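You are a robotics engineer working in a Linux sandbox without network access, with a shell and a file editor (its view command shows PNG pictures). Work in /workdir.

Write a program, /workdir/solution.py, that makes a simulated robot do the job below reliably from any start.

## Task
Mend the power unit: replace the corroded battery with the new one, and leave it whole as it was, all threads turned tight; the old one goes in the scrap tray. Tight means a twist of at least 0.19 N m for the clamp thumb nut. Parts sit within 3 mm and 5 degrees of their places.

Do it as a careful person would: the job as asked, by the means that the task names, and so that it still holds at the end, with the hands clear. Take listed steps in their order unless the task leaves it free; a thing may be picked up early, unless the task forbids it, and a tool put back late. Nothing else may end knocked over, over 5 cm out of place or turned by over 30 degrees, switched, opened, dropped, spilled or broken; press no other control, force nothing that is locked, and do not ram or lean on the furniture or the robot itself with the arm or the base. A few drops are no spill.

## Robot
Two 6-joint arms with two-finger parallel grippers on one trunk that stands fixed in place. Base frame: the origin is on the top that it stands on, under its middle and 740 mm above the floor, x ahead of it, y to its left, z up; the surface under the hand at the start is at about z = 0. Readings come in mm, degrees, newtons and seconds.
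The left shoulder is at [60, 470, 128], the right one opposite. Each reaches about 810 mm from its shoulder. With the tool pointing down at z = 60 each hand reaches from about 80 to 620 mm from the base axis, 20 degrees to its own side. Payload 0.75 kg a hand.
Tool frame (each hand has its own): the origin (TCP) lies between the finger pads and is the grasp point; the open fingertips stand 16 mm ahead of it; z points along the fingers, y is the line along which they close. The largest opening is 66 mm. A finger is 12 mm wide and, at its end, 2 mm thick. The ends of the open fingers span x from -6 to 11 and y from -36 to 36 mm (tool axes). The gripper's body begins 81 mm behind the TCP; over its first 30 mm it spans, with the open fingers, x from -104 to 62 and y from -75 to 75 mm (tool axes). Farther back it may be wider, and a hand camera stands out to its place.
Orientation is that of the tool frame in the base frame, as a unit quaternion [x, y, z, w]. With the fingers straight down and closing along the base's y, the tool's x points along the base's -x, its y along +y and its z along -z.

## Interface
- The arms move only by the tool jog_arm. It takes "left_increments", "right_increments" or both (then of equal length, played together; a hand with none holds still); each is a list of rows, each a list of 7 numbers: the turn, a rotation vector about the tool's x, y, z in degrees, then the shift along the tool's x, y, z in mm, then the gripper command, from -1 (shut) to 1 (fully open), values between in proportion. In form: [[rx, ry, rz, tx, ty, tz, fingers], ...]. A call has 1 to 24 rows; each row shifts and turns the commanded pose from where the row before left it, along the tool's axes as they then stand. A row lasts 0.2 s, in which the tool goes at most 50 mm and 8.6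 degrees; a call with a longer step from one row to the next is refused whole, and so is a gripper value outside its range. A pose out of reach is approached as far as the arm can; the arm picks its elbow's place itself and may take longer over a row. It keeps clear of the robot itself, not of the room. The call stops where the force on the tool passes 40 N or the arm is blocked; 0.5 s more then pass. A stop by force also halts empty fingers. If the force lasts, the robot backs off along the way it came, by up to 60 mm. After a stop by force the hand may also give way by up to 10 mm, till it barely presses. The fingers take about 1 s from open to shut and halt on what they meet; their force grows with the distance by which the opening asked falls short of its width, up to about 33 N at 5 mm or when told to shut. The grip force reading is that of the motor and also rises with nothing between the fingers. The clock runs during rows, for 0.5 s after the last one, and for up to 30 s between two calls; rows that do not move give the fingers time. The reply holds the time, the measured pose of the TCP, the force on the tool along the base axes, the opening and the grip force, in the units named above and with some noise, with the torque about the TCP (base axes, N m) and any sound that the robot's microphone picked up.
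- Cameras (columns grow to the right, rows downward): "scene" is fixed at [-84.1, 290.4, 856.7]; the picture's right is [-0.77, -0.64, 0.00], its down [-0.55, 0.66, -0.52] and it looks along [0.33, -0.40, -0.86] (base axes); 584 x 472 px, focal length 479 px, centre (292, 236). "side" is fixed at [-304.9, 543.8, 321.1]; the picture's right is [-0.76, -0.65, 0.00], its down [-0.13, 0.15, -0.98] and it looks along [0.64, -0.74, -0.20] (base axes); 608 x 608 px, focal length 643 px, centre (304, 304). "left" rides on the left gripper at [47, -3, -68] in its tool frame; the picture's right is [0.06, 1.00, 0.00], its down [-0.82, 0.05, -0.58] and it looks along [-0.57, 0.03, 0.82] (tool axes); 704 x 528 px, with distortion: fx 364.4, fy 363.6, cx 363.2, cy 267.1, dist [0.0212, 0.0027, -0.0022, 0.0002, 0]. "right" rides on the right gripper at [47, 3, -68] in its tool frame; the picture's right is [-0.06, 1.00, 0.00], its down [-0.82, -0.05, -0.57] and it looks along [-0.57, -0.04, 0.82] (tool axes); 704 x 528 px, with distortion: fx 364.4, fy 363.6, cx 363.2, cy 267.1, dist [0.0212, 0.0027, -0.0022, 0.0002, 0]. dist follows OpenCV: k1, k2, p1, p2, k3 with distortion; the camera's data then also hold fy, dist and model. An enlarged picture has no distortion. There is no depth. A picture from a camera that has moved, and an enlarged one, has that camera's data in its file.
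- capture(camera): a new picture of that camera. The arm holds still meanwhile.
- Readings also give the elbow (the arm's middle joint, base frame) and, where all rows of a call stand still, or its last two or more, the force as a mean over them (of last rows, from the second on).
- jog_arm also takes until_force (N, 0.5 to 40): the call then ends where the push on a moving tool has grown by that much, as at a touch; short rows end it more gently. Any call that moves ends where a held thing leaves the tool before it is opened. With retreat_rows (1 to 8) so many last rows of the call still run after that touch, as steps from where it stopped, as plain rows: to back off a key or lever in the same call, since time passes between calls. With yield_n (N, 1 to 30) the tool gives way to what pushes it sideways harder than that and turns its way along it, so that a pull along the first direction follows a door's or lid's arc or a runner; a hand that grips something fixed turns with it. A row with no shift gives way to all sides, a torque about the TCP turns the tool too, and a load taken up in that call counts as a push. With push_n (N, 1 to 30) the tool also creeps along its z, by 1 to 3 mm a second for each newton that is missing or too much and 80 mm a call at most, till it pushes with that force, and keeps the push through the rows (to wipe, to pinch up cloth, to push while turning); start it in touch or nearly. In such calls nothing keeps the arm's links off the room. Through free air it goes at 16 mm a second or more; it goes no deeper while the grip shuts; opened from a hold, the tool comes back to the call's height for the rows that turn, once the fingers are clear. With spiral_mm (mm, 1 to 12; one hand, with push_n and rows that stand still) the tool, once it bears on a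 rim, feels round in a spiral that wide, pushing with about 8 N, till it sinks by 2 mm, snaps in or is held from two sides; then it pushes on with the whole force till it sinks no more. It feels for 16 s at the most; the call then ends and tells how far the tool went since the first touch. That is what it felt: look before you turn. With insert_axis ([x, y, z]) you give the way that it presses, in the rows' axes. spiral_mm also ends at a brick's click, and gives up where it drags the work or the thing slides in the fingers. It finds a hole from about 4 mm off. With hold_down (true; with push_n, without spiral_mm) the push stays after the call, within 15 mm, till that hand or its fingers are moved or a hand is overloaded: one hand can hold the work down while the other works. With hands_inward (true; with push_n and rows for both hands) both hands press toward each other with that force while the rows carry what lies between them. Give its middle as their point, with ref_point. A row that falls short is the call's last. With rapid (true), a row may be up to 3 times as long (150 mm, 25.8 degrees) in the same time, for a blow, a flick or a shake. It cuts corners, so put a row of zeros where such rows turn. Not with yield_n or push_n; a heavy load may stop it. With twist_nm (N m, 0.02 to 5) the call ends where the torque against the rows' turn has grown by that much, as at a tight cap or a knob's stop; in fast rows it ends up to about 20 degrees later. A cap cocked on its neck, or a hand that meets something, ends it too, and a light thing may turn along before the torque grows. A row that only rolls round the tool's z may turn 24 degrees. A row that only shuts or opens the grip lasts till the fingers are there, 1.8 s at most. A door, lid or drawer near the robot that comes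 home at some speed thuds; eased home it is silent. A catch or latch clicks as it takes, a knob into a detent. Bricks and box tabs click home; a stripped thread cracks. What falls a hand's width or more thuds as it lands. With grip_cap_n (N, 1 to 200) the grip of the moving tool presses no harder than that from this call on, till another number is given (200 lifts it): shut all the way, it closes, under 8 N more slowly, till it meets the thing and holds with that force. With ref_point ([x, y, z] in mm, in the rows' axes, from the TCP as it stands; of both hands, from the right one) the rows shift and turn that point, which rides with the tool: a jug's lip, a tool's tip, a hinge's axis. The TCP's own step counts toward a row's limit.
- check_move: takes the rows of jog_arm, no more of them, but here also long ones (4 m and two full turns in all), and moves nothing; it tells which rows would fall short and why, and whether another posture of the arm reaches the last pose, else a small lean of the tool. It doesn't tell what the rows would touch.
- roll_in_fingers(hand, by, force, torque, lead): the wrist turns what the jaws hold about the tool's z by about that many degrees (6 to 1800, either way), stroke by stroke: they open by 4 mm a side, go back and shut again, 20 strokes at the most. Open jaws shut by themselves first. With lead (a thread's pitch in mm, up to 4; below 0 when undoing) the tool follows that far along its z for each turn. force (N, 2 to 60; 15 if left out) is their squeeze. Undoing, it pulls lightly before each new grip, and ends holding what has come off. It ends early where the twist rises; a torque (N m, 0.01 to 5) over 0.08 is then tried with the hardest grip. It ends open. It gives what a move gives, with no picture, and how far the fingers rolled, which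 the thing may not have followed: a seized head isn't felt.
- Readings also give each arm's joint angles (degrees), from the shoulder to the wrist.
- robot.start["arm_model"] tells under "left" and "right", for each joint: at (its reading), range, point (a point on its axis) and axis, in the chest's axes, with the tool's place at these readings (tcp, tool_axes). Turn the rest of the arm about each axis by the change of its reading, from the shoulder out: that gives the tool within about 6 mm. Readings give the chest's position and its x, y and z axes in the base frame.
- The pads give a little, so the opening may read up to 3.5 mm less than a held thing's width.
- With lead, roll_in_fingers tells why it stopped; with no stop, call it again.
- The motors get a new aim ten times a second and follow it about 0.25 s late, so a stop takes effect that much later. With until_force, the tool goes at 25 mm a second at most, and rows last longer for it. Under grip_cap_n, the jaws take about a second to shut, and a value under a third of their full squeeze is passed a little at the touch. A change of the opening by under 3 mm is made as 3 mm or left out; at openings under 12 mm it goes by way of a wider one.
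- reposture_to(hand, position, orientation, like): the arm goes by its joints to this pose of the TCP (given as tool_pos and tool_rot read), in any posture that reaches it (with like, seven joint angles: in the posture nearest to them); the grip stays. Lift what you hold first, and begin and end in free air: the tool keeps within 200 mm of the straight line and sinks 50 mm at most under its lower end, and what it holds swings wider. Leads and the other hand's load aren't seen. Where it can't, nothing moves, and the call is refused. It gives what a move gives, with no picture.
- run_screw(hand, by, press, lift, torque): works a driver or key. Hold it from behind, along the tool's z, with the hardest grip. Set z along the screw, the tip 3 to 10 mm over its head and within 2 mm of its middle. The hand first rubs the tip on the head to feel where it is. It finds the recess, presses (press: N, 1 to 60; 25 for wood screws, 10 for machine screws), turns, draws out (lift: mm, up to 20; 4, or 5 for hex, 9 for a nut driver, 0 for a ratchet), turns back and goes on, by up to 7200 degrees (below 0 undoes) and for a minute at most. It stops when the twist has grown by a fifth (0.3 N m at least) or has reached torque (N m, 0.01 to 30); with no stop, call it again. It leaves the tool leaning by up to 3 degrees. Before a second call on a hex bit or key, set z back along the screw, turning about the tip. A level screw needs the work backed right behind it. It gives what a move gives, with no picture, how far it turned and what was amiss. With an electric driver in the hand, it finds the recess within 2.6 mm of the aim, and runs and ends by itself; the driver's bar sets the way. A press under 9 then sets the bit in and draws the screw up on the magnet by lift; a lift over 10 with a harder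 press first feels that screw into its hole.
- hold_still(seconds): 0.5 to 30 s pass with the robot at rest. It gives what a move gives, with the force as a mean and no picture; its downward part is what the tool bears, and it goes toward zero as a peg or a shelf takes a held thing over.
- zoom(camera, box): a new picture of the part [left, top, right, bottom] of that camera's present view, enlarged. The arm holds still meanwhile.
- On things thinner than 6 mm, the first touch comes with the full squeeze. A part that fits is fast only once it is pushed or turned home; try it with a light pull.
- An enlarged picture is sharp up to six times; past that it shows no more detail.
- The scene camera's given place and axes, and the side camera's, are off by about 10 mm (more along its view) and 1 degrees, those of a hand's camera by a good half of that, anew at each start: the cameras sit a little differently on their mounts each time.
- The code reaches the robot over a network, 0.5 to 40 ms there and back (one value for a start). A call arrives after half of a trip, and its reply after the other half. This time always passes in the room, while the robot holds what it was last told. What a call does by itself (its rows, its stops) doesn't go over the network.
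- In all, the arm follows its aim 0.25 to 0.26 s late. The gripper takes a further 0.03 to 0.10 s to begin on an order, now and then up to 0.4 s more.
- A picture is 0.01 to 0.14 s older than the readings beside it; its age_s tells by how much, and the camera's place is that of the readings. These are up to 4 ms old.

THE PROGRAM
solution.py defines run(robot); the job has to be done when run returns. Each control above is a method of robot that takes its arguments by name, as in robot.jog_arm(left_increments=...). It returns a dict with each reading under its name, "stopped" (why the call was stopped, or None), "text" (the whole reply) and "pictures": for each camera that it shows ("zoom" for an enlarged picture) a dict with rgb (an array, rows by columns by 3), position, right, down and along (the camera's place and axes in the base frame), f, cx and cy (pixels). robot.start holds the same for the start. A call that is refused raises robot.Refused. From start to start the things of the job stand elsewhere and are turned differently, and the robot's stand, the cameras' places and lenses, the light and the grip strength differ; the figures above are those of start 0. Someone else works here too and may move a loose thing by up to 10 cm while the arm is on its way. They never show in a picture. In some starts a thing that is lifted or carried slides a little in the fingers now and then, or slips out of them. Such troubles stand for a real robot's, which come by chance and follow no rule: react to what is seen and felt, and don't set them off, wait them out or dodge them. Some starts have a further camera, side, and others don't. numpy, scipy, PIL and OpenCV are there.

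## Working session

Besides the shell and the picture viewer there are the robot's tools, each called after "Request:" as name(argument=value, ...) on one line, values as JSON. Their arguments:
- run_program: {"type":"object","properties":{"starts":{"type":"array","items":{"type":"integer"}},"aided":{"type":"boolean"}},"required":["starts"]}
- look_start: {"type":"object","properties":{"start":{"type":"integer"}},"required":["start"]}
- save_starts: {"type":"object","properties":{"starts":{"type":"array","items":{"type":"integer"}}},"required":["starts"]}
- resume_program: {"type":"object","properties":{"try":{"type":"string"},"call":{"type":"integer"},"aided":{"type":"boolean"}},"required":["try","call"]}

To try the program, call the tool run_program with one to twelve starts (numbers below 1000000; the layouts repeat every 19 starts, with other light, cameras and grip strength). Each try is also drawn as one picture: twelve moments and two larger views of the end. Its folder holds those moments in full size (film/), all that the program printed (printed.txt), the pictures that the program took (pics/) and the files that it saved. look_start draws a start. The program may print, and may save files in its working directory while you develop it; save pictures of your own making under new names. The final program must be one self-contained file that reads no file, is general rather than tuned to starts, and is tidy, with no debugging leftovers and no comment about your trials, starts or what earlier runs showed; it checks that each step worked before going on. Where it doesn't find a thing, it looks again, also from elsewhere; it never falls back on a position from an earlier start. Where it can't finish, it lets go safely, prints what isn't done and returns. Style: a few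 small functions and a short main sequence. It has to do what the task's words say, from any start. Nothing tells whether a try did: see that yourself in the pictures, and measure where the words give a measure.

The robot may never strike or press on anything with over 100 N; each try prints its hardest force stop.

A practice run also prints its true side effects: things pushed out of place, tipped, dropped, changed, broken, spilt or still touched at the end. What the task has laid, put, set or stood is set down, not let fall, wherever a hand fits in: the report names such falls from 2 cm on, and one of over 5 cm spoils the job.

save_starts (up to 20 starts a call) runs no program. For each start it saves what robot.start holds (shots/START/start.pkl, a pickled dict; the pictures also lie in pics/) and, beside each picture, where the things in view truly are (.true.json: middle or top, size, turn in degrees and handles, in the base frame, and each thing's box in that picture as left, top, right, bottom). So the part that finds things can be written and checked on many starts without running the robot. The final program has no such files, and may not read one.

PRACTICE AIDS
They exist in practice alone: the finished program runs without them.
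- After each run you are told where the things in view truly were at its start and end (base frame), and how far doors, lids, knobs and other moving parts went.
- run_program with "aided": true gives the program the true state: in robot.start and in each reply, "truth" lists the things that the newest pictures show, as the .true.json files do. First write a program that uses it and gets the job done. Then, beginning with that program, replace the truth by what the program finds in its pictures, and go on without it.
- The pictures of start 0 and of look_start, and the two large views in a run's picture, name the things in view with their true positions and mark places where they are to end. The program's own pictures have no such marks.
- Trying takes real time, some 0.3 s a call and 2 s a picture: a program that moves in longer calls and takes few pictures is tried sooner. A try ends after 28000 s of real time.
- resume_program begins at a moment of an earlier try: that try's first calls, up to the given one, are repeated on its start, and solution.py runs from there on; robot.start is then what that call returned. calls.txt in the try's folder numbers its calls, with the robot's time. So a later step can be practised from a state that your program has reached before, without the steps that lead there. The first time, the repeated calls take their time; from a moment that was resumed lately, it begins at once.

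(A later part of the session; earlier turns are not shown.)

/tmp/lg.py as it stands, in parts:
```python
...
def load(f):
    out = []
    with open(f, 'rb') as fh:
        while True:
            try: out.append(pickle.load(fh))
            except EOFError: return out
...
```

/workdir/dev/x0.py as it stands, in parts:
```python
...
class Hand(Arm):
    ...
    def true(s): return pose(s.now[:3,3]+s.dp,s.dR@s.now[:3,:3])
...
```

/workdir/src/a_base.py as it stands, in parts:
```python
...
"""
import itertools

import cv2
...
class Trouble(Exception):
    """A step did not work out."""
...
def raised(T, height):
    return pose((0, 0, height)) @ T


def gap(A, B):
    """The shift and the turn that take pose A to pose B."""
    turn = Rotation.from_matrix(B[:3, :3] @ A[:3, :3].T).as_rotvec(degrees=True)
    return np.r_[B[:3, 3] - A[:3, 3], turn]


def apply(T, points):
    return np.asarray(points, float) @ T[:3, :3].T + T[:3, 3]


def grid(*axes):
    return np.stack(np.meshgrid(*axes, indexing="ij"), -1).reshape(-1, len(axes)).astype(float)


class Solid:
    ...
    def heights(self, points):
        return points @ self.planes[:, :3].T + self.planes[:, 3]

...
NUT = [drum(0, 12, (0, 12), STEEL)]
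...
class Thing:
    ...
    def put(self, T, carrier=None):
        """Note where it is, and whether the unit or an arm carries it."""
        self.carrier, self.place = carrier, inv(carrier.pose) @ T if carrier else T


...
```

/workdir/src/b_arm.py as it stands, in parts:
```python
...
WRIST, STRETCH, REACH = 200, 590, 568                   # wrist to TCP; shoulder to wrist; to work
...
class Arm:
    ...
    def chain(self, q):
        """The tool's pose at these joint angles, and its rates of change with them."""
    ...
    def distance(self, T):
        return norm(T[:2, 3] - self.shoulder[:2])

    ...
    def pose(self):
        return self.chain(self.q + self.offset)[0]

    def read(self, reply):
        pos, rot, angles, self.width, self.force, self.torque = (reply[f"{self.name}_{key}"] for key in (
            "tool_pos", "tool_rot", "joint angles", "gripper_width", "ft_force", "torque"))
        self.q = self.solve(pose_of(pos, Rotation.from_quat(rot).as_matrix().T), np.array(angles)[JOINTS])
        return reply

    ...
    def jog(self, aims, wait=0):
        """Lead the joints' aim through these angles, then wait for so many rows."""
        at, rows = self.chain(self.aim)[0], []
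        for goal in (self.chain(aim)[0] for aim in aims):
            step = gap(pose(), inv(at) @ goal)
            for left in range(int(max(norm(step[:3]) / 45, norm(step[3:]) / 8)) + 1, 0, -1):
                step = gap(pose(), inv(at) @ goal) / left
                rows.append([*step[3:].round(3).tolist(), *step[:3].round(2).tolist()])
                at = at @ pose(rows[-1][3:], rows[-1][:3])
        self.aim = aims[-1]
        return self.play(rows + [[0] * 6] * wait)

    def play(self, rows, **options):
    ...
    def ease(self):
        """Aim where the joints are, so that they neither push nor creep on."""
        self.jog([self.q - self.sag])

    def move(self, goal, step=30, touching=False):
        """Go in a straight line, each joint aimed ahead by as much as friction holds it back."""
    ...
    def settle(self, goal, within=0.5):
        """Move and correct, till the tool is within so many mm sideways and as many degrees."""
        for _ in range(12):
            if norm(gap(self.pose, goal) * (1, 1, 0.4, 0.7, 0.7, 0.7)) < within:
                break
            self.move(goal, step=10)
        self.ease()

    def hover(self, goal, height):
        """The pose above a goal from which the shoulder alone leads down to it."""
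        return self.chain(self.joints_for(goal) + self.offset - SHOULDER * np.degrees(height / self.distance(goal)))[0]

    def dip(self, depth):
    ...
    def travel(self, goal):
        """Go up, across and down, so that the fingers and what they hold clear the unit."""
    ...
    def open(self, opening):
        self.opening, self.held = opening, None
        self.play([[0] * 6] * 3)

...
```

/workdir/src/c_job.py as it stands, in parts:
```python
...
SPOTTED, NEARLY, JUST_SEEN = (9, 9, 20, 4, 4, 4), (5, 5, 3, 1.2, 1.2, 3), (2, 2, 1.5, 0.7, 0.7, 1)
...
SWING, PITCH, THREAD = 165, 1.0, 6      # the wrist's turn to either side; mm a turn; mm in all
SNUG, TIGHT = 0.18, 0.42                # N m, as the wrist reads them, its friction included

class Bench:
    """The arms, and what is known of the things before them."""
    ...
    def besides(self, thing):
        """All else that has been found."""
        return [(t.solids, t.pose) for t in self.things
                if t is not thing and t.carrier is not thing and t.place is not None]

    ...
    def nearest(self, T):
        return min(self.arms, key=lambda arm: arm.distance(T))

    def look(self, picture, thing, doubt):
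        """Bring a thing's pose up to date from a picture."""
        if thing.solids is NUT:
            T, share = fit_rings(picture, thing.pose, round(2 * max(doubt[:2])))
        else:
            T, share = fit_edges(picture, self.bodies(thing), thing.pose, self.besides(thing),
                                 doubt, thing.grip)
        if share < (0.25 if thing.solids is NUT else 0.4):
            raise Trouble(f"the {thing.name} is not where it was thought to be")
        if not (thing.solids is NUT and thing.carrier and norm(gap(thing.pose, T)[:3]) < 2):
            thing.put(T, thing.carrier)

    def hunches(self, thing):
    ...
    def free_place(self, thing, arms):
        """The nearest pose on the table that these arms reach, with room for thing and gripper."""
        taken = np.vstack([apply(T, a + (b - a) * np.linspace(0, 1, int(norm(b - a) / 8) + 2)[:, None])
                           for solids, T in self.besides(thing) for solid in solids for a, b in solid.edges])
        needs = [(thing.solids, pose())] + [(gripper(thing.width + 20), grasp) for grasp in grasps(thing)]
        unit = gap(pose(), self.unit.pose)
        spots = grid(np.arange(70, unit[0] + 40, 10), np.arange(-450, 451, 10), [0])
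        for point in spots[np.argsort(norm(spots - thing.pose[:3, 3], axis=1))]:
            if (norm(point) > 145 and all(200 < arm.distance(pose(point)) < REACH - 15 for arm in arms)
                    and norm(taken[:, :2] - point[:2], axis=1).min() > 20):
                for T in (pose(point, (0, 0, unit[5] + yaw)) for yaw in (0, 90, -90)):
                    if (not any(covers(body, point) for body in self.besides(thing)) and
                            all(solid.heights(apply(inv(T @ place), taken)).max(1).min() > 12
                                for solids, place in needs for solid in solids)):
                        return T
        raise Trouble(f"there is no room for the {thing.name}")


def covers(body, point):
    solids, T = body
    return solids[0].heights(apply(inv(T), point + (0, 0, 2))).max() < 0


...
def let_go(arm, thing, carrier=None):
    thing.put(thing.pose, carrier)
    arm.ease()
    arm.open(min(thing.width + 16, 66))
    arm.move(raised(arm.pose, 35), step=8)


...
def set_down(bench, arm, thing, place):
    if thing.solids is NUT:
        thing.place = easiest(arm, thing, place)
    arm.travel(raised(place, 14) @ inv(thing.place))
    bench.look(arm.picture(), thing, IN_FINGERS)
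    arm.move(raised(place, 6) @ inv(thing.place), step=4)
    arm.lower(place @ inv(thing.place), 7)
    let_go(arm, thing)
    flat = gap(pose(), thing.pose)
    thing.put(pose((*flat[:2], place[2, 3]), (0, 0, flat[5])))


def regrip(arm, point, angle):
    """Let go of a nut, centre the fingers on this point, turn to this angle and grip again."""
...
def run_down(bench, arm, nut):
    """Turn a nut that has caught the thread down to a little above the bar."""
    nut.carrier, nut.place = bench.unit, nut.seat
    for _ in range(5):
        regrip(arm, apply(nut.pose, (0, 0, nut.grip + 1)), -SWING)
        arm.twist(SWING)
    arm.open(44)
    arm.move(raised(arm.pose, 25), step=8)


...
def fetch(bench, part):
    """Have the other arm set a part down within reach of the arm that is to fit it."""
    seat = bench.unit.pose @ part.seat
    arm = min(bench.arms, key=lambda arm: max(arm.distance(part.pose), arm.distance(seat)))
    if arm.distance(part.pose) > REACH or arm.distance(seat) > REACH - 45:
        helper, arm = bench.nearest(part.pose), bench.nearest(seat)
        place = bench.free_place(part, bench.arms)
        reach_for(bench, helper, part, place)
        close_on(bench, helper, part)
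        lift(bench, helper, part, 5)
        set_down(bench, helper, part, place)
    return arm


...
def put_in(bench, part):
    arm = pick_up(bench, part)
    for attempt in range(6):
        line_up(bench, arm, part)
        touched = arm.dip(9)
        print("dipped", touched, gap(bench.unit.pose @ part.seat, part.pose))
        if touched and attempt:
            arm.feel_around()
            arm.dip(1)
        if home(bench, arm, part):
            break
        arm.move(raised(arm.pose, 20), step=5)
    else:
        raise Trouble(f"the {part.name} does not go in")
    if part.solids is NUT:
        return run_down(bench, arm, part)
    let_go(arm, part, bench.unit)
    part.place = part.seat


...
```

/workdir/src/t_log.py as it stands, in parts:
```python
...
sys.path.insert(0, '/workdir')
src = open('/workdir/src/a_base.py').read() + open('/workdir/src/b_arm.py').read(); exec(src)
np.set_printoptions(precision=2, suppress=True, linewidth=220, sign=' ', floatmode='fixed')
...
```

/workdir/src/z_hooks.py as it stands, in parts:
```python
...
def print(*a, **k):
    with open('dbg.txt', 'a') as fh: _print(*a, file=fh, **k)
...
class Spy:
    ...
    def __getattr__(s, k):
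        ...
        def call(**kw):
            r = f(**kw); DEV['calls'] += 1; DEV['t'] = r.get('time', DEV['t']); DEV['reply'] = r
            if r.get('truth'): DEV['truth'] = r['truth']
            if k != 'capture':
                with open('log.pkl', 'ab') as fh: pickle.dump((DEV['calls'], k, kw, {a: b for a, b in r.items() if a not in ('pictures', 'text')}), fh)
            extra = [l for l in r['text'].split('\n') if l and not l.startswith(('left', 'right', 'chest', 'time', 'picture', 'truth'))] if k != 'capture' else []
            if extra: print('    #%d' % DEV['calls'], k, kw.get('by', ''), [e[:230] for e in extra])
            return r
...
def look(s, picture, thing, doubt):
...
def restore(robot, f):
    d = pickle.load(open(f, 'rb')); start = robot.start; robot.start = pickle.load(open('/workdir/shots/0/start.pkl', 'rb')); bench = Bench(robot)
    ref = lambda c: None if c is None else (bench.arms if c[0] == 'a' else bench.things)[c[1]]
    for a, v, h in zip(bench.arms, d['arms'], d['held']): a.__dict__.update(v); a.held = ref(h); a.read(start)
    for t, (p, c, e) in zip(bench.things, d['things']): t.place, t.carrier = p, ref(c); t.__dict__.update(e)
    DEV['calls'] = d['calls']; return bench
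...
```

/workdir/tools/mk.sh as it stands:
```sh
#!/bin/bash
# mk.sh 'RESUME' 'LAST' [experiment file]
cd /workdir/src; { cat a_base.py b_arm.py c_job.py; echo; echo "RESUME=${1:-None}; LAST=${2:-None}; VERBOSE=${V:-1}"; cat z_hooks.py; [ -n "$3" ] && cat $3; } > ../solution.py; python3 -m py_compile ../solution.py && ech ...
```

```bash
cd /workdir; d=$(ls -d runs/* | tail -1); echo $d; cut -c1-220 $d/dbg.txt
```

```text
runs/058_start1
[0. 0. 0. 0. 0. 0.] 1 dt 593.6 dq [ 0.  -0.1  0.1 -0.1 -0.1  0. ] aim [0. 0. 0. 0. 0. 0.] [191.6  48.1 134.7] [-1.8, -6.5, -7.3]
[ -0. -10.  -0.  -0.  -0.  -0.] 10 dt 2.5 dq [ 0.1 -8.9  1.5  0.1 -1.1  0. ] aim [  0. -10.   0.   0.   0.   0.] [188.9  41.2 209.6] [3.1, 10.0, -2.6]
[0. 0. 0. 0. 0. 0.] 1 dt 0.8 dq [ 0.1 -8.9  1.5  0.1 -1.   0. ] aim [  0. -10.   0.   0.   0.   0.] [188.9  41.1 209.8] [1.8, 9.8, -3.0]
[0. 0. 0. 0. 0. 0.] 1 dt 0.7 dq [ 0.1 -8.9  1.5  0.1 -1.   0. ] aim [  0. -10.   0.   0.   0.   0.] [189.   41.  209.9] [1.6, 9.4, -2.6]
[0. 0. 0. 0. 0. 0.] 1 dt 0.7 dq [ 0.1 -9.   1.5  0.1 -1.   0. ] aim [  0. -10.   0.   0.   0.   0.] [189.   40.9 210.1] [2.2, 9.8, -3.1]
[0. 0. 0. 0. 0. 0.] 4 dt 1.3 dq [ 0.1 -9.   1.5  0.1 -1.  -0. ] aim [  0. -10.   0.   0.   0.   0.] [189.   40.7 210.4] [1.7, 7.8, -3.8]
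[ 0. 10.  0.  0.  0.  0.] 8 dt 2.7 dq [-0.1 -1.   0.5 -0.1 -0.3  0. ] aim [0. 0. 0. 0. 0. 0.] [192.3  47.  141.2] [-1.9, -10.4, -7.9]
[ -0. -10.  -0.  -0.  -0.  -0.] 5 dt 1.5 dq [ 0.1 -8.   0.1 -0.1 -0.2  0. ] aim [  0. -10.   0.   0.   0.   0.] [189.7  42.9 208.2] [-0.3, 4.3, -6.3]
[0. 0. 0. 0. 0. 0.] 1 dt 0.7 dq [ 0.1 -8.1  0.3 -0.1 -0.5  0. ] aim [  0. -10.   0.   0.   0.   0.] [189.7  42.8 208.6] [0.2, 2.2, -6.7]
[0. 0. 0. 0. 0. 0.] 1 dt 0.8 dq [ 0.1 -8.1  0.1 -0.1 -0.3  0. ] aim [  0. -10.   0.   0.   0.   0.] [189.5  42.9 209.1] [0.4, 2.7, -7.5]
[0. 0. 0. 0. 0. 0.] 1 dt 0.8 dq [ 0.1 -8.1  0.  -0.1 -0.2  0. ] aim [  0. -10.   0.   0.   0.   0.] [189.6  42.8 209.6] [0.9, 2.8, -6.7]
[0. 0. 0. 0. 0. 0.] 4 dt 1.3 dq [ 0.1 -8.  -0.2 -0.1 -0.1 -0. ] aim [  0. -10.   0.   0.   0.   0.] [189.8  42.9 210. ] [2.2, 5.2, -5.1]
[ 0. 10.  0.  0.  0.  0.] 8 dt 2.7 dq [-0.1 -0.4 -0.5 -0.1  0.1 -0.2] aim [0. 0. 0. 0. 0. 0.] [192.6  48.8 140.7] [0.7, 3.5, -3.2]
    #383 jog_arm  ['stops so far: 1', 'stopped in row 3 (right hand): the arm was blocked; the commanded pose is now the measured one']
stop stopped in row 3 (right hand): the arm was blocked; the commanded pose is now the measured one
[ -0. -10.  -0.  -0.  -0.  -0.] 3 dt 1.4 dq [-0.1 -0.7  0.9  0.  -0.4 -0.1] aim [-0.1 -0.7  0.9  0.  -0.4 -0.1] [191.8  46.3 136. ] [-2.1, -8.2, -7.5]
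    #384 jog_arm  ['stops so far: 1']
[0. 0. 0. 0. 0. 0.] 1 dt 0.7 dq [-0.1 -0.5  0.7  0.1 -0.3 -0.1] aim [-0.1 -0.7  0.9  0.  -0.4 -0.1] [191.8  46.4 135.8] [-2.2, -8.6, -6.5]
    #385 jog_arm  ['stops so far: 1']
[0. 0. 0. 0. 0. 0.] 1 dt 0.7 dq [-0.1 -0.5  0.7  0.1 -0.3 -0.1] aim [-0.1 -0.7  0.9  0.  -0.4 -0.1] [191.7  46.4 135.8] [-1.6, -7.2, -6.9]
    #386 jog_arm  ['stops so far: 1']
[0. 0. 0. 0. 0. 0.] 1 dt 0.7 dq [-0.1 -0.5  0.7  0.1 -0.2 -0.1] aim [-0.1 -0.7  0.9  0.  -0.4 -0.1] [191.7  46.5 135.8] [-1.6, -7.9, -6.3]
    #387 jog_arm  ['stops so far: 1']
[0. 0. 0. 0. 0. 0.] 4 dt 1.3 dq [-0.1 -0.5  0.7  0.1 -0.2 -0.1] aim [-0.1 -0.7  0.9  0.  -0.4 -0.1] [191.6  46.6 135.7] [-2.1, -7.2, -6.1]
    #388 jog_arm  ['stops so far: 1']
[ 0.1  0.7 -0.9 -0.   0.4  0.1] 8 dt 2.7 dq [-0.  -0.3  0.5  0.1 -0.1 -0.1] aim [0. 0. 0. 0. 0. 0.] [191.4  46.9 134.5] [-1.2, -6.6, -6.7]
    #389 jog_arm  ['stops so far: 1']
[ -0.  -0. -10.  -0.  -0.  -0.] 5 dt 1.5 dq [  0.1   0.4 -10.8  -0.1   0.9  -0.2] aim [  0.   0. -10.   0.   0.   0.] [197.1  72.9 187.5] [-2.7, -10.8, -9.0]
    #390 jog_arm  ['stops so far: 1']
[0. 0. 0. 0. 0. 0.] 1 dt 0.8 dq [  0.1   0.5 -11.   -0.1   1.   -0.2] aim [  0.   0. -10.   0.   0.   0.] [197.2  73.1 187.5] [-1.4, -7.3, -7.6]
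    #391 jog_arm  ['stops so far: 1']
[0. 0. 0. 0. 0. 0.] 1 dt 0.7 dq [  0.1   0.6 -11.1  -0.1   1.   -0.2] aim [  0.   0. -10.   0.   0.   0.] [197.3  73.2 187.4] [-0.6, -5.3, -7.1]
    #392 jog_arm  ['stops so far: 1']
[ 0.  0. 10.  0.  0.  0.] 8 dt 2.7 dq [-0.   0.6 -0.4 -0.  -0.3 -0.2] aim [0. 0. 0. 0. 0. 0.] [192.2  50.  130.5] [1.1, 1.2, -4.3]
    #393 jog_arm  ['stops so far: 1']
[ -0.  -0. -10.  -0.  -0.  -0.] 3 dt 1.2 dq [ 0.1  0.6 -8.9  0.  -0.4  0. ] aim [  0.   0. -10.   0.   0.   0.] [196.7  73.5 176.3] [1.9, 6.1, -3.2]
    #394 jog_arm  ['stops so far: 1']
[0. 0. 0. 0. 0. 0.] 1 dt 0.7 dq [ 0.1  0.7 -9.1  0.  -0.4  0. ] aim [  0.   0. -10.   0.   0.   0.] [196.7  73.9 175.9] [2.1, 8.3, -3.3]
    #395 jog_arm  ['stops so far: 1']
[0. 0. 0. 0. 0. 0.] 1 dt 0.7 dq [ 0.1  0.6 -8.8  0.1 -0.6 -0. ] aim [  0.   0. -10.   0.   0.   0.] [196.6  73.9 175.8] [2.4, 6.5, -2.9]
    #396 jog_arm  ['stops so far: 1']
[ 0.  0. 10.  0.  0.  0.] 8 dt 2.7 dq [ 0.1  0.7  0.1  0.  -0.5  0.1] aim [0. 0. 0. 0. 0. 0.] [191.2  49.6 127.8] [1.2, 4.1, -3.6]
    #397 jog_arm  ['stops so far: 1']
    #398 jog_arm  ['stops so far: 1']
    #399 jog_arm  ['stops so far: 1']
    #400 jog_arm  ['stops so far: 1']
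[-0.1  0.3  0.3 -1.6  1.2 -0.5] 8 dt 2.7 dq [ 0.3  0.2 -0.3  0.3 -0.3  0.2] aim [0. 0. 0. 0. 0. 0.] [188.3  50.8 134.8] [1.8, 5.5, 2.0]
    #401 jog_arm  ['stops so far: 1']
[ -0. -10.  -0.  -0.  -0.  -0.] 10 dt 2.6 dq [ 0.3 -7.8 -0.7  0.1  0.3  0.1] aim [  0. -10.   0.   0.   0.   0.] [187.1  43.7 211.2] [1.1, 6.5, 1.2]
    #402 jog_arm  ['stops so far: 1']
[0. 0. 0. 0. 0. 0.] 1 dt 0.7 dq [ 0.4 -8.3 -0.3  0.  -0.1  0.1] aim [  0. -10.   0.   0.   0.   0.] [187.2  43.6 213.5] [2.7, 7.7, 2.7]
    #403 jog_arm  ['stops so far: 1']
[0. 0. 0. 0. 0. 0.] 1 dt 0.7 dq [ 0.3 -8.3 -0.3  0.  -0.1  0.1] aim [  0. -10.   0.   0.   0.   0.] [187.2  43.5 213.7] [1.4, 8.5, 1.9]
    #404 jog_arm  ['stops so far: 1']
[0. 0. 0. 0. 0. 0.] 1 dt 0.7 dq [ 0.3 -8.3 -0.4  0.  -0.1  0.1] aim [  0. -10.   0.   0.   0.   0.] [187.3  43.5 213.8] [1.9, 8.3, 2.0]
    #405 jog_arm  ['stops so far: 1']
[0. 0. 0. 0. 0. 0.] 4 dt 1.3 dq [ 0.3 -8.3 -0.5  0.   0.   0.1] aim [  0. -10.   0.   0.   0.   0.] [187.2  43.4 214.2] [1.2, 7.8, 0.9]
    #406 jog_arm  ['stops so far: 1']
[ 0. 10.  0.  0.  0.  0.] 8 dt 2.7 dq [ 0.1 -0.6 -0.7  0.1  0.  -0. ] aim [0. 0. 0. 0. 0. 0.] [190.6  50.2 143.6] [1.0, 2.5, 1.2]
    #407 jog_arm  ['stops so far: 1']
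[ -0. -10.  -0.  -0.  -0.  -0.] 5 dt 1.6 dq [ 0.2 -7.9 -1.   0.1  0.5 -0.1] aim [  0. -10.   0.   0.   0.   0.] [188.5  43.1 213.4] [1.6, 4.9, 0.3]
    #408 jog_arm  ['stops so far: 1']
[0. 0. 0. 0. 0. 0.] 1 dt 0.8 dq [ 0.2 -8.  -0.9  0.   0.4  0. ] aim [  0. -10.   0.   0.   0.   0.] [188.5  43.  213.7] [-0.2, 3.4, -0.9]
    #409 jog_arm  ['stops so far: 1']
[0. 0. 0. 0. 0. 0.] 1 dt 0.7 dq [ 0.2 -8.  -1.1  0.   0.5  0. ] aim [  0. -10.   0.   0.   0.   0.] [188.4  43.1 214.2] [0.2, 2.6, -1.0]
    #410 jog_arm  ['stops so far: 1']
[0. 0. 0. 0. 0. 0.] 1 dt 0.7 dq [ 0.2 -7.9 -1.1  0.   0.6  0. ] aim [  0. -10.   0.   0.   0.   0.] [188.4  43.1 214.4] [-0.2, 3.9, -0.8]
    #411 jog_arm  ['stops so far: 1']
[0. 0. 0. 0. 0. 0.] 4 dt 1.3 dq [ 0.1 -7.9 -1.2  0.1  0.6 -0. ] aim [  0. -10.   0.   0.   0.   0.] [188.6  43.2 214.8] [0.3, 2.9, -0.4]
    #412 jog_arm  ['stops so far: 1']
[ 0. 10.  0.  0.  0.  0.] 8 dt 2.7 dq [ 0.   0.2 -1.6  0.1  0.9  0. ] aim [0. 0. 0. 0. 0. 0.] [191.3  49.7 141. ] [-1.9, -8.7, -2.4]
    #413 jog_arm  ['stops so far: 1']
[ -0. -10.  -0.  -0.  -0.  -0.] 3 dt 1.2 dq [ 0.3 -7.4 -1.9 -0.   1.1  0. ] aim [  0. -10.   0.   0.   0.   0.] [188.   44.1 213.3] [0.6, 1.4, -2.2]
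    #414 jog_arm  ['stops so far: 1']
[0. 0. 0. 0. 0. 0.] 1 dt 0.7 dq [ 0.3 -7.4 -2.1  0.1  1.1  0.1] aim [  0. -10.   0.   0.   0.   0.] [187.8  44.5 214.4] [0.1, 0.5, -2.4]
    #415 jog_arm  ['stops so far: 1']
[0. 0. 0. 0. 0. 0.] 1 dt 0.7 dq [ 0.3 -7.4 -2.2  0.1  1.2  0.1] aim [  0. -10.   0.   0.   0.   0.] [187.7  44.5 214.8] [-0.4, 0.1, -1.3]
    #416 jog_arm  ['stops so far: 1']
[0. 0. 0. 0. 0. 0.] 1 dt 0.7 dq [ 0.3 -7.5 -2.1  0.   1.1  0. ] aim [  0. -10.   0.   0.   0.   0.] [188.   44.3 215.2] [0.6, 1.0, -2.1]
    #417 jog_arm  ['stops so far: 1']
[0. 0. 0. 0. 0. 0.] 4 dt 1.3 dq [ 0.3 -7.5 -2.2  0.   1.2  0.1] aim [  0. -10.   0.   0.   0.   0.] [187.7  44.3 215.8] [-0.4, 0.6, -1.7]
    #418 jog_arm  ['stops so far: 1']
[ 0. 10.  0.  0.  0.  0.] 8 dt 2.8 dq [ 0.1  0.2 -1.6  0.   0.8  0.1] aim [0. 0. 0. 0. 0. 0.] [190.8  50.4 141.4] [-2.0, -9.1, -1.6]
    #419 jog_arm  ['stops so far: 1']
[ -0.  -0. -10.  -0.  -0.  -0.] 5 dt 1.6 dq [  0.2   0.4 -12.    0.1   1.2   0. ] aim [  0.   0. -10.   0.   0.   0.] [195.4  74.8 194.6] [-3.3, -11.1, -2.9]
    #420 jog_arm  ['stops so far: 1']
[0. 0. 0. 0. 0. 0.] 1 dt 0.7 dq [  0.2   0.4 -12.1   0.1   1.3   0. ] aim [  0.   0. -10.   0.   0.   0.] [195.4  74.9 194.6] [-1.3, -6.9, -2.0]
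    #421 jog_arm  ['stops so far: 1']
[0. 0. 0. 0. 0. 0.] 1 dt 0.7 dq [  0.2   0.5 -12.2   0.1   1.3   0. ] aim [  0.   0. -10.   0.   0.   0.] [195.5  75.  194.6] [-1.5, -6.1, -1.4]
    #422 jog_arm  ['stops so far: 1']
[ 0.  0. 10.  0.  0.  0.] 8 dt 2.7 dq [ 0.1  0.5 -1.2  0.2  0.3  0.1] aim [0. 0. 0. 0. 0. 0.] [190.5  51.1 135.6] [1.7, 4.6, 1.2]
    #423 jog_arm  ['stops so far: 1']
[ -0.  -0. -10.  -0.  -0.  -0.] 3 dt 1.1 dq [  0.2   0.4 -11.5   0.1   0.9   0.1] aim [  0.   0. -10.   0.   0.   0.] [195.6  74.8 191.3] [-2.7, -9.4, -3.5]
    #424 jog_arm  ['stops so far: 1']
[0. 0. 0. 0. 0. 0.] 1 dt 0.8 dq [  0.2   0.5 -11.6   0.1   1.    0. ] aim [  0.   0. -10.   0.   0.   0.] [195.9  74.8 191.5] [-1.7, -6.2, -3.2]
    #425 jog_arm  ['stops so far: 1']
[0. 0. 0. 0. 0. 0.] 1 dt 0.7 dq [  0.2   0.6 -11.8   0.1   1.1   0. ] aim [  0.   0. -10.   0.   0.   0.] [196.   74.9 191.6] [-1.0, -5.8, -2.3]
    #426 jog_arm  ['stops so far: 1']
[ 0.  0. 10.  0.  0.  0.] 8 dt 2.7 dq [ 0.1  0.5 -2.1  0.1  1.   0.1] aim [0. 0. 0. 0. 0. 0.] [190.8  51.1 140.8] [-1.3, -6.7, -1.9]
```

```bash
cd /workdir; cp -r src src_bak2; python3 - <<'E'
def sub(p, a, b):
    s=open(p).read(); assert s.count(a)==1, (p, a, s.count(a)); open(p,'w').write(s.replace(a,b))
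B='src/b_arm.py'; C='src/c_job.py'; Z='src/z_hooks.py'; A='src/a_base.py'
sub(A,"import itertools\n","from contextlib import suppress\n")
sub(B,'''        at, rows = self.chain(self.aim)[0], []
        for goal in (self.chain(aim)[0] for aim in aims):
            step = gap(pose(), inv(at) @ goal)
            for left in range(int(max(norm(step[:3]) / 45, norm(step[3:]) / 8)) + 1, 0, -1):
                step = gap(pose(), inv(at) @ goal) / left
                rows.append([*step[3:].round(3).tolist(), *step[:3].round(2).tolist()])
                at = at @ pose(rows[-1][3:], rows[-1][:3])
        self.aim = aims[-1]
''','''        at, rows = self.chain(self.aim)[0], []
        pace = 1.3 if self.held and self.held.width > 40 else 2.8       # a hurried shoulder stalls
        for aim in aims:
            goal, lift = self.chain(aim)[0], self.aim[1] - aim[1]
            step, self.aim = gap(pose(), inv(at) @ goal), aim
            for left in range(int(max(norm(step[:3]) / 45, norm(step[3:]) / 8, lift / pace)) + 1, 0, -1):
                step = gap(pose(), inv(at) @ goal) / left
                rows.append([*step[3:].round(3).tolist(), *step[:3].round(2).tolist()])
                at = at @ pose(rows[-1][3:], rows[-1][:3])
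''')
sub(B,'''            self.move(goal, step=10)
        self.ease()
''','''            self.move(goal, step=10)
            if self.force[2] > 14:
                raise Trouble("something is in the tool's way")
        self.ease()
''')
sub(B,'''        self.ease()
        self.read(self.robot.jog_arm(**{self.name + "_increments": [[0] * 6 + [-1]] * 3},
                                     push_n=8, spiral_mm=3))
        self.aim = self.q
''','''        self.ease()
        with suppress(Trouble):
            self.play([[0] * 6] * 3, push_n=8, spiral_mm=3)
        with suppress(Trouble):         # only a stop tells where the search has left the aim
            self.play([[0, 0, 0, 0, 0, 1.5]] * 12, until_force=2)
''')
sub(C,"SNUG, TIGHT = 0.18, 0.42 ","SNUG, TIGHT = 0.2, 0.33  ")
sub(C,'''        if share < (0.25 if thing.solids is NUT else 0.4):
            raise Trouble(f"the {thing.name} is not where it was thought to be")
        if not (thing.solids is NUT and thing.carrier and norm(gap(thing.pose, T)[:3]) < 2):
            thing.put(T, thing.carrier)
''','''        if thing.solids is NUT and thing.carrier and (share < 0.25 or norm(gap(thing.pose, T)[:3]) < 2):
            return
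        if share < 0.4 and not (thing.solids is NUT and thing.carrier):
            raise Trouble(f"the {thing.name} is not where it was thought to be")
        thing.put(T, thing.carrier)
''')
sub(C,"round(2 * max(doubt[:2]))","round(3 * max(doubt[:2]))")
sub(C,'''        for point in spots[np.argsort(norm(spots - thing.pose[:3, 3], axis=1))]:
            if (norm(point) > 145 and all(200 < arm.distance(pose(point)) < REACH - 15 for arm in arms)
                    and norm(taken[:, :2] - point[:2], axis=1).min() > 20):
                for T in (pose(point, (0, 0, unit[5] + yaw)) for yaw in (0, 90, -90)):
                    if (not any(covers(body, point) for body in self.besides(thing)) and
                            all(solid.heights(apply(inv(T @ place), taken)).max(1).min() > 12
                                for solids, place in needs for solid in solids)):
                        return T
''','''        spots = spots[np.argsort(norm(spots - thing.pose[:3, 3], axis=1))]
        for margin, point in ((margin, point) for margin in (12, 9, 6) for point in spots):
            if (norm(point) > 115 + 2.5 * margin and norm(taken[:, :2] - point[:2], axis=1).min() > 20
                    and all(200 < arm.distance(pose(point)) < REACH + 15 - 2.5 * margin for arm in arms)
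                    and not any(covers(body, point) for body in self.besides(thing))):
                for T in (pose(point, (0, 0, unit[5] + yaw)) for yaw in (0, 90, -90)):
                    if all(solid.heights(apply(inv(T @ place), taken)).max(1).min() > margin
                           for solids, place in needs for solid in solids):
                        return T
''')
sub(C,'''    for _ in range(5):
        regrip(arm, apply(nut.pose, (0, 0, nut.grip + 1)), -SWING)
        angle, felt = -SWING, 0
        while angle < SWING - 10 and felt < torque:
            angle += np.clip((TIGHT - felt) / 0.025, 4, 15)
''','''    point = apply(nut.pose, (0, 0, nut.grip + 1))
    for _ in range(8):
        regrip(arm, point, -SWING)
        angle, felt = -SWING, 0
        while angle < SWING - 10 and felt < torque and norm(arm.pose[:2, 3] - point[:2]) < 2.8:
            angle += np.clip((TIGHT + 0.05 - felt) / 0.033, 3, 12)
''')
sub(C,'''    arm = min(bench.arms, key=lambda arm: max(arm.distance(part.pose), arm.distance(seat)))
    if arm.distance(part.pose) > REACH or arm.distance(seat) > REACH - 45:
        helper, arm = bench.nearest(part.pose), bench.nearest(seat)
''','''    helper, arm = bench.nearest(part.pose), bench.nearest(seat)
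    if arm.distance(part.pose) > REACH + 5:
        if helper.distance(seat) < REACH - 45:
            return helper
''')
sub(C,'''    let_go(arm, part, bench.unit)
    part.place = part.seat
''','''    let_go(arm, part)
    picture = arm.picture()
    bench.look(picture, bench.unit, JUST_SEEN)
    bench.look(picture, part, JUST_SEEN)
    print("checked", gap(bench.unit.pose @ part.seat, part.pose))
    part.carrier, part.place = bench.unit, part.seat
''')
sub(C,'''    arm.travel(raised(place, 14) @ inv(thing.place))
''','''    if thing is bench.old:
        arm.travel(raised(place, 90) @ inv(thing.place))
        bench.suspect = bench.tray
        bench.look(arm.picture(), bench.tray, NEARLY)
        bench.suspect = None
    arm.travel(raised(place, 14) @ inv(thing.place))
''')
sub(Z,"('left', 'right', 'chest', 'time', 'picture', 'truth')","('left', 'right', 'chest', 'time', 'picture', 'truth', 'stops so far')")
E
cat > tools/plan.py <<'E'
import sys, pickle, json, numpy as np
src=''.join(open(f'/workdir/src/{n}').read() for n in ('a_base.py','b_arm.py','c_job.py')); exec(src)
class R: start=pickle.load(open('/workdir/shots/0/start.pkl','rb'))
np.set_printoptions(precision=0, suppress=True, linewidth=200)
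rng=np.random.default_rng(0)
for ux in (163,213,263):
  for uy in (-180,-130,-80,-30,20):
    bad=0; out=None
    for k in range(6):
        b=Bench(R); o=rng.uniform(-15,15,2); b.unit.put(pose((ux+o[0],uy+o[1],0),(0,0,rng.uniform(-2,2)))); b.tray.put(b.unit.pose@pose((38,-260,0))); b.new.put(pose((330,200,0)))
        try:
            res=[]
            if b.arms[1].distance(b.unit.pose)>REACH-45: b.new.put(b.free_place(b.new,b.arms)); res.append(gap(pose(),b.new.pose)[[0,1,5]])
            for p in (b.connector,*b.nuts,b.bar): p.put(b.free_place(p,[b.nearest(p.pose)])); res.append(gap(pose(),p.pose)[[0,1,5]])
            out=res
        except Trouble as e: bad+=1; print('  ',e,o)
    print(ux,uy,'bad',bad,*out)
E
python3 tools/plan.py; tools/mk.sh None None
```

```text
   there is no room for the clamp bar [-15.   9.]
   there is no room for the clamp bar [-10.  11.]
163 -180 bad 2 [210.  60.   1.] [  80. -190.    1.] [  80. -260.    1.] [150.  10.  91.] [120.  60.   1.]
   there is no room for the clamp bar [-6. -2.]
   there is no room for the clamp bar [-11.   5.]
   there is no room for the clamp bar [ 3. -3.]
   there is no room for the clamp bar [14.  6.]
   there is no room for the clamp bar [ 6. -3.]
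   there is no room for the clamp bar [7. 1.]
builtTraceback (most recent call last):
  File "/workdir/tools/plan.py", line 17, in <module>
    print(ux,uy,'bad',bad,*out)
    ~~~~~^^^^^^^^^^^^^^^^^^^^^^
TypeError: Value after * must be an iterable, not NoneType
```

```bash
cd /workdir; python3 - <<'E'
import json,glob
for s in range(19):
    d={}
    for f in glob.glob(f'shots/{s}/pics/*.true.json'):
        j=json.load(open(f)); j=j if isinstance(j,list) else j.get('things',j)
        for t in j:
            if 'centre' in t or 'middle' in t: d.setdefault(t['name'],t)
    o=[]
    for n,t in d.items():
        if any(k in n for k in ('nut','bar','connector','unit','tray')): continue
        o.append(f"{n[:9]} {[int(v) for v in t.get('centre',t.get('middle'))[:2]]} y{t.get('yaw'):.0f}")
    print(s,'; '.join(sorted(o)))
E
```

```text
0 corroded  [213, -80] y-90; leaflet [501, -3] y-98; new batte [218, 176] y94
1 corroded  [263, -80] y-90; leaflet [643, -8] y-89; new batte [435, 88] y110
2 corroded  [213, -80] y-90; leaflet [567, 17] y-85; new batte [262, 190] y36; product b [646, -570] y-93
3 corroded  [263, -130] y-90; leaflet [586, -113] y-100; new batte [385, 121] y-28
4 corroded  [263, -30] y-90; leaflet [597, -112] y-94; new batte [397, 210] y-33
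5 corroded  [213, -80] y-90; leaflet [593, 23] y-84; new batte [202, 155] y-169
6 corroded  [263, -130] y-90; leaflet [584, -224] y-76; new batte [333, 220] y-152
7 corroded  [213, -180] y-90; leaflet [524, -150] y-94; new batte [249, 99] y137; sealed sc [646, 330] y-86; terminal  [586, 430] y-83
8 corroded  [263, -30] y-90; leaflet [529, -107] y-76; new batte [317, 179] y3
9 corroded  [263, -130] y-90; leaflet [603, -56] y-107; new batte [351, 178] y91; sealed sc [696, 380] y-86; terminal  [636, 480] y-83
10 corroded  [263, -180] y-90; leaflet [543, -189] y-91; new batte [341, 100] y102; sealed sc [696, 330] y-86; terminal  [636, 430] y-83
11 corroded  [213, -180] y-90; leaflet [497, -245] y-99; new batte [166, 110] y-77; sealed sc [646, 330] y-86; terminal  [586, 430] y-83
12 corroded  [163, -30] y-90; leaflet [473, 38] y-77; new batte [122, 203] y-137
13 corroded  [263, -80] y-90; leaflet [640, 18] y-97; new batte [314, 183] y135
14 corroded  [263, -130] y-90; leaflet [591, -236] y-75; new batte [394, 125] y-9
15 corroded  [263, -130] y-90; leaflet [574, -145] y-105; new batte [398, 220] y93
16 corroded  [213, 20] y-90; leaflet [522, -68] y-84; new batte [389, 221] y-83
17 corroded  [263, -30] y-90; leaflet [576, -97] y-90; new batte [419, 191] y157
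18 corroded  [213, -80] y-90; leaflet [491, 61] y-84; new batte [204, 162] y-125; product b [646, -570] y-93
```

```bash
cd /workdir; python3 - <<'E'
p='src/c_job.py'; s=open(p).read()
a=s.index("        unit = gap(pose(), self.unit.pose)\n"); b=s.index("        raise Trouble(f\"there is no room")
s=s[:a]+'''        unit, spots = gap(pose(), self.unit.pose), grid(range(60, 400, 10), range(-500, 501, 10), [0])
        reach = [abs(norm(spots[:, :2] - arm.shoulder[:2], axis=1) - 375) - 175 for arm in arms]
        strain = np.max([*reach, 145 - norm(spots, axis=1), (spots[:, 0] - unit[0] - 40) / 3], 0).clip(0)
        spots = spots[np.argsort(norm(spots - thing.pose[:3, 3], axis=1) + 50 * strain)]
        for point in spots:
            if (norm(taken[:, :2] - point[:2], axis=1).min() > 20
                    and not any(covers(body, point) for body in self.besides(thing))):
                for T in (pose(point, (0, 0, unit[5] + yaw)) for yaw in (0, 90, -90)):
                    if all(solid.heights(apply(inv(T @ place), taken)).max(1).min() > 11
                           for solids, place in needs for solid in solids):
                        return T
'''+s[b:]
s=s.replace('''        spots = spots[np.argsort(norm(spots - thing.pose[:3, 3], axis=1) + 50 * strain)]
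        for point in spots:
''','''        spots, strain = spots[strain < 22], strain[strain < 22]
        for point in spots[np.argsort(norm(spots - thing.pose[:3, 3], axis=1) + 50 * strain)]:
''')
open(p,'w').write(s)
E
sed -i 's/\*out)/*(out or []))/' tools/plan.py; time python3 tools/plan.py; tools/mk.sh None None
```

```text
   there is no room for the clamp bar [-15.   9.]
163 -180 bad 1 [190.  60.   0.] [  60. -170.    0.] [  60. -240.    0.] [130.  70.  90.] [  80. -290.   90.]
   there is no room for the clamp bar [-6. -2.]
   there is no room for the clamp bar [-11.   5.]
   there is no room for the clamp bar [ 3. -3.]
   there is no room for the clamp bar [14.  6.]
   there is no room for the clamp bar [ 6. -3.]
   there is no room for the clamp bar [7. 1.]
163 -130 bad 6
   there is no room for the new battery [-0. 12.]
   there is no room for the new battery [-4.  2.]
   there is no room for the new battery [-12.  10.]
   there is no room for the new battery [-8. 11.]
163 -80 bad 4 [90. 90.  0.] [  90. -120.    0.] [ 130. -220.    0.] [  80. -190.    0.] [  60. -260.   90.]
163 -30 bad 0 [  60. -140.    2.] [  80. -210.    2.] [150. 160.   2.] [ 240. -420.   92.]
163 20 bad 0 [ 90. 130.   1.] [ 130. -120.    1.] [170. 200.   1.] [210. 240.  91.]
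213 -180 bad 0 [250.  40.   2.] [ 130. -180.    2.] [ 120. -250.    2.] [120. -90.   2.] [  70. -180.    2.]
213 -130 bad 0 [160.  70.  89.] [ 130. -140.   -1.] [ 160. -270.   -1.] [  80. -130.   89.] [  70. -210.   89.]
213 -80 bad 0 [130.  70.  -1.] [130. -70.  -1.] [ 160. -200.   -1.] [ 120. -140.   -1.] [  70. -130.   -1.]
213 -30 bad 0 [ 110. -100.   -0.] [ 150. -170.   -0.] [120.  90.  90.] [  70. -170.   -0.]
213 20 bad 0 [140.  40.   1.] [ 180. -100.    1.] [140. 120.   1.] [ 90. 120.   1.]
263 -180 bad 0 [260.  40.   1.] [ 180. -190.    1.] [ 220. -330.    1.] [190. -70.  91.] [ 140. -260.    1.]
263 -130 bad 0 [200.  60.  90.] [ 180. -140.   -0.] [ 220. -270.   -0.] [180. -50.  -0.] [ 140. -210.   -0.]
263 -80 bad 0 [170.  60.   1.] [170. -80.   1.] [ 210. -210.    1.] [120. -90.  91.] [ 120. -150.   91.]
263 -30 bad 0 [180.  60.  -1.] [180. -50.  -1.] [ 210. -160.   -1.] [270. 160.  -1.] [ 140. -120.   -1.]
263 20 bad 0 [160.  20.  -2.] [ 200. -110.   -2.] [180. 140.  88.] [120.  90.  -2.]
built
real	0m27.718s
user	0m27.849s
sys	0m0.044s
```

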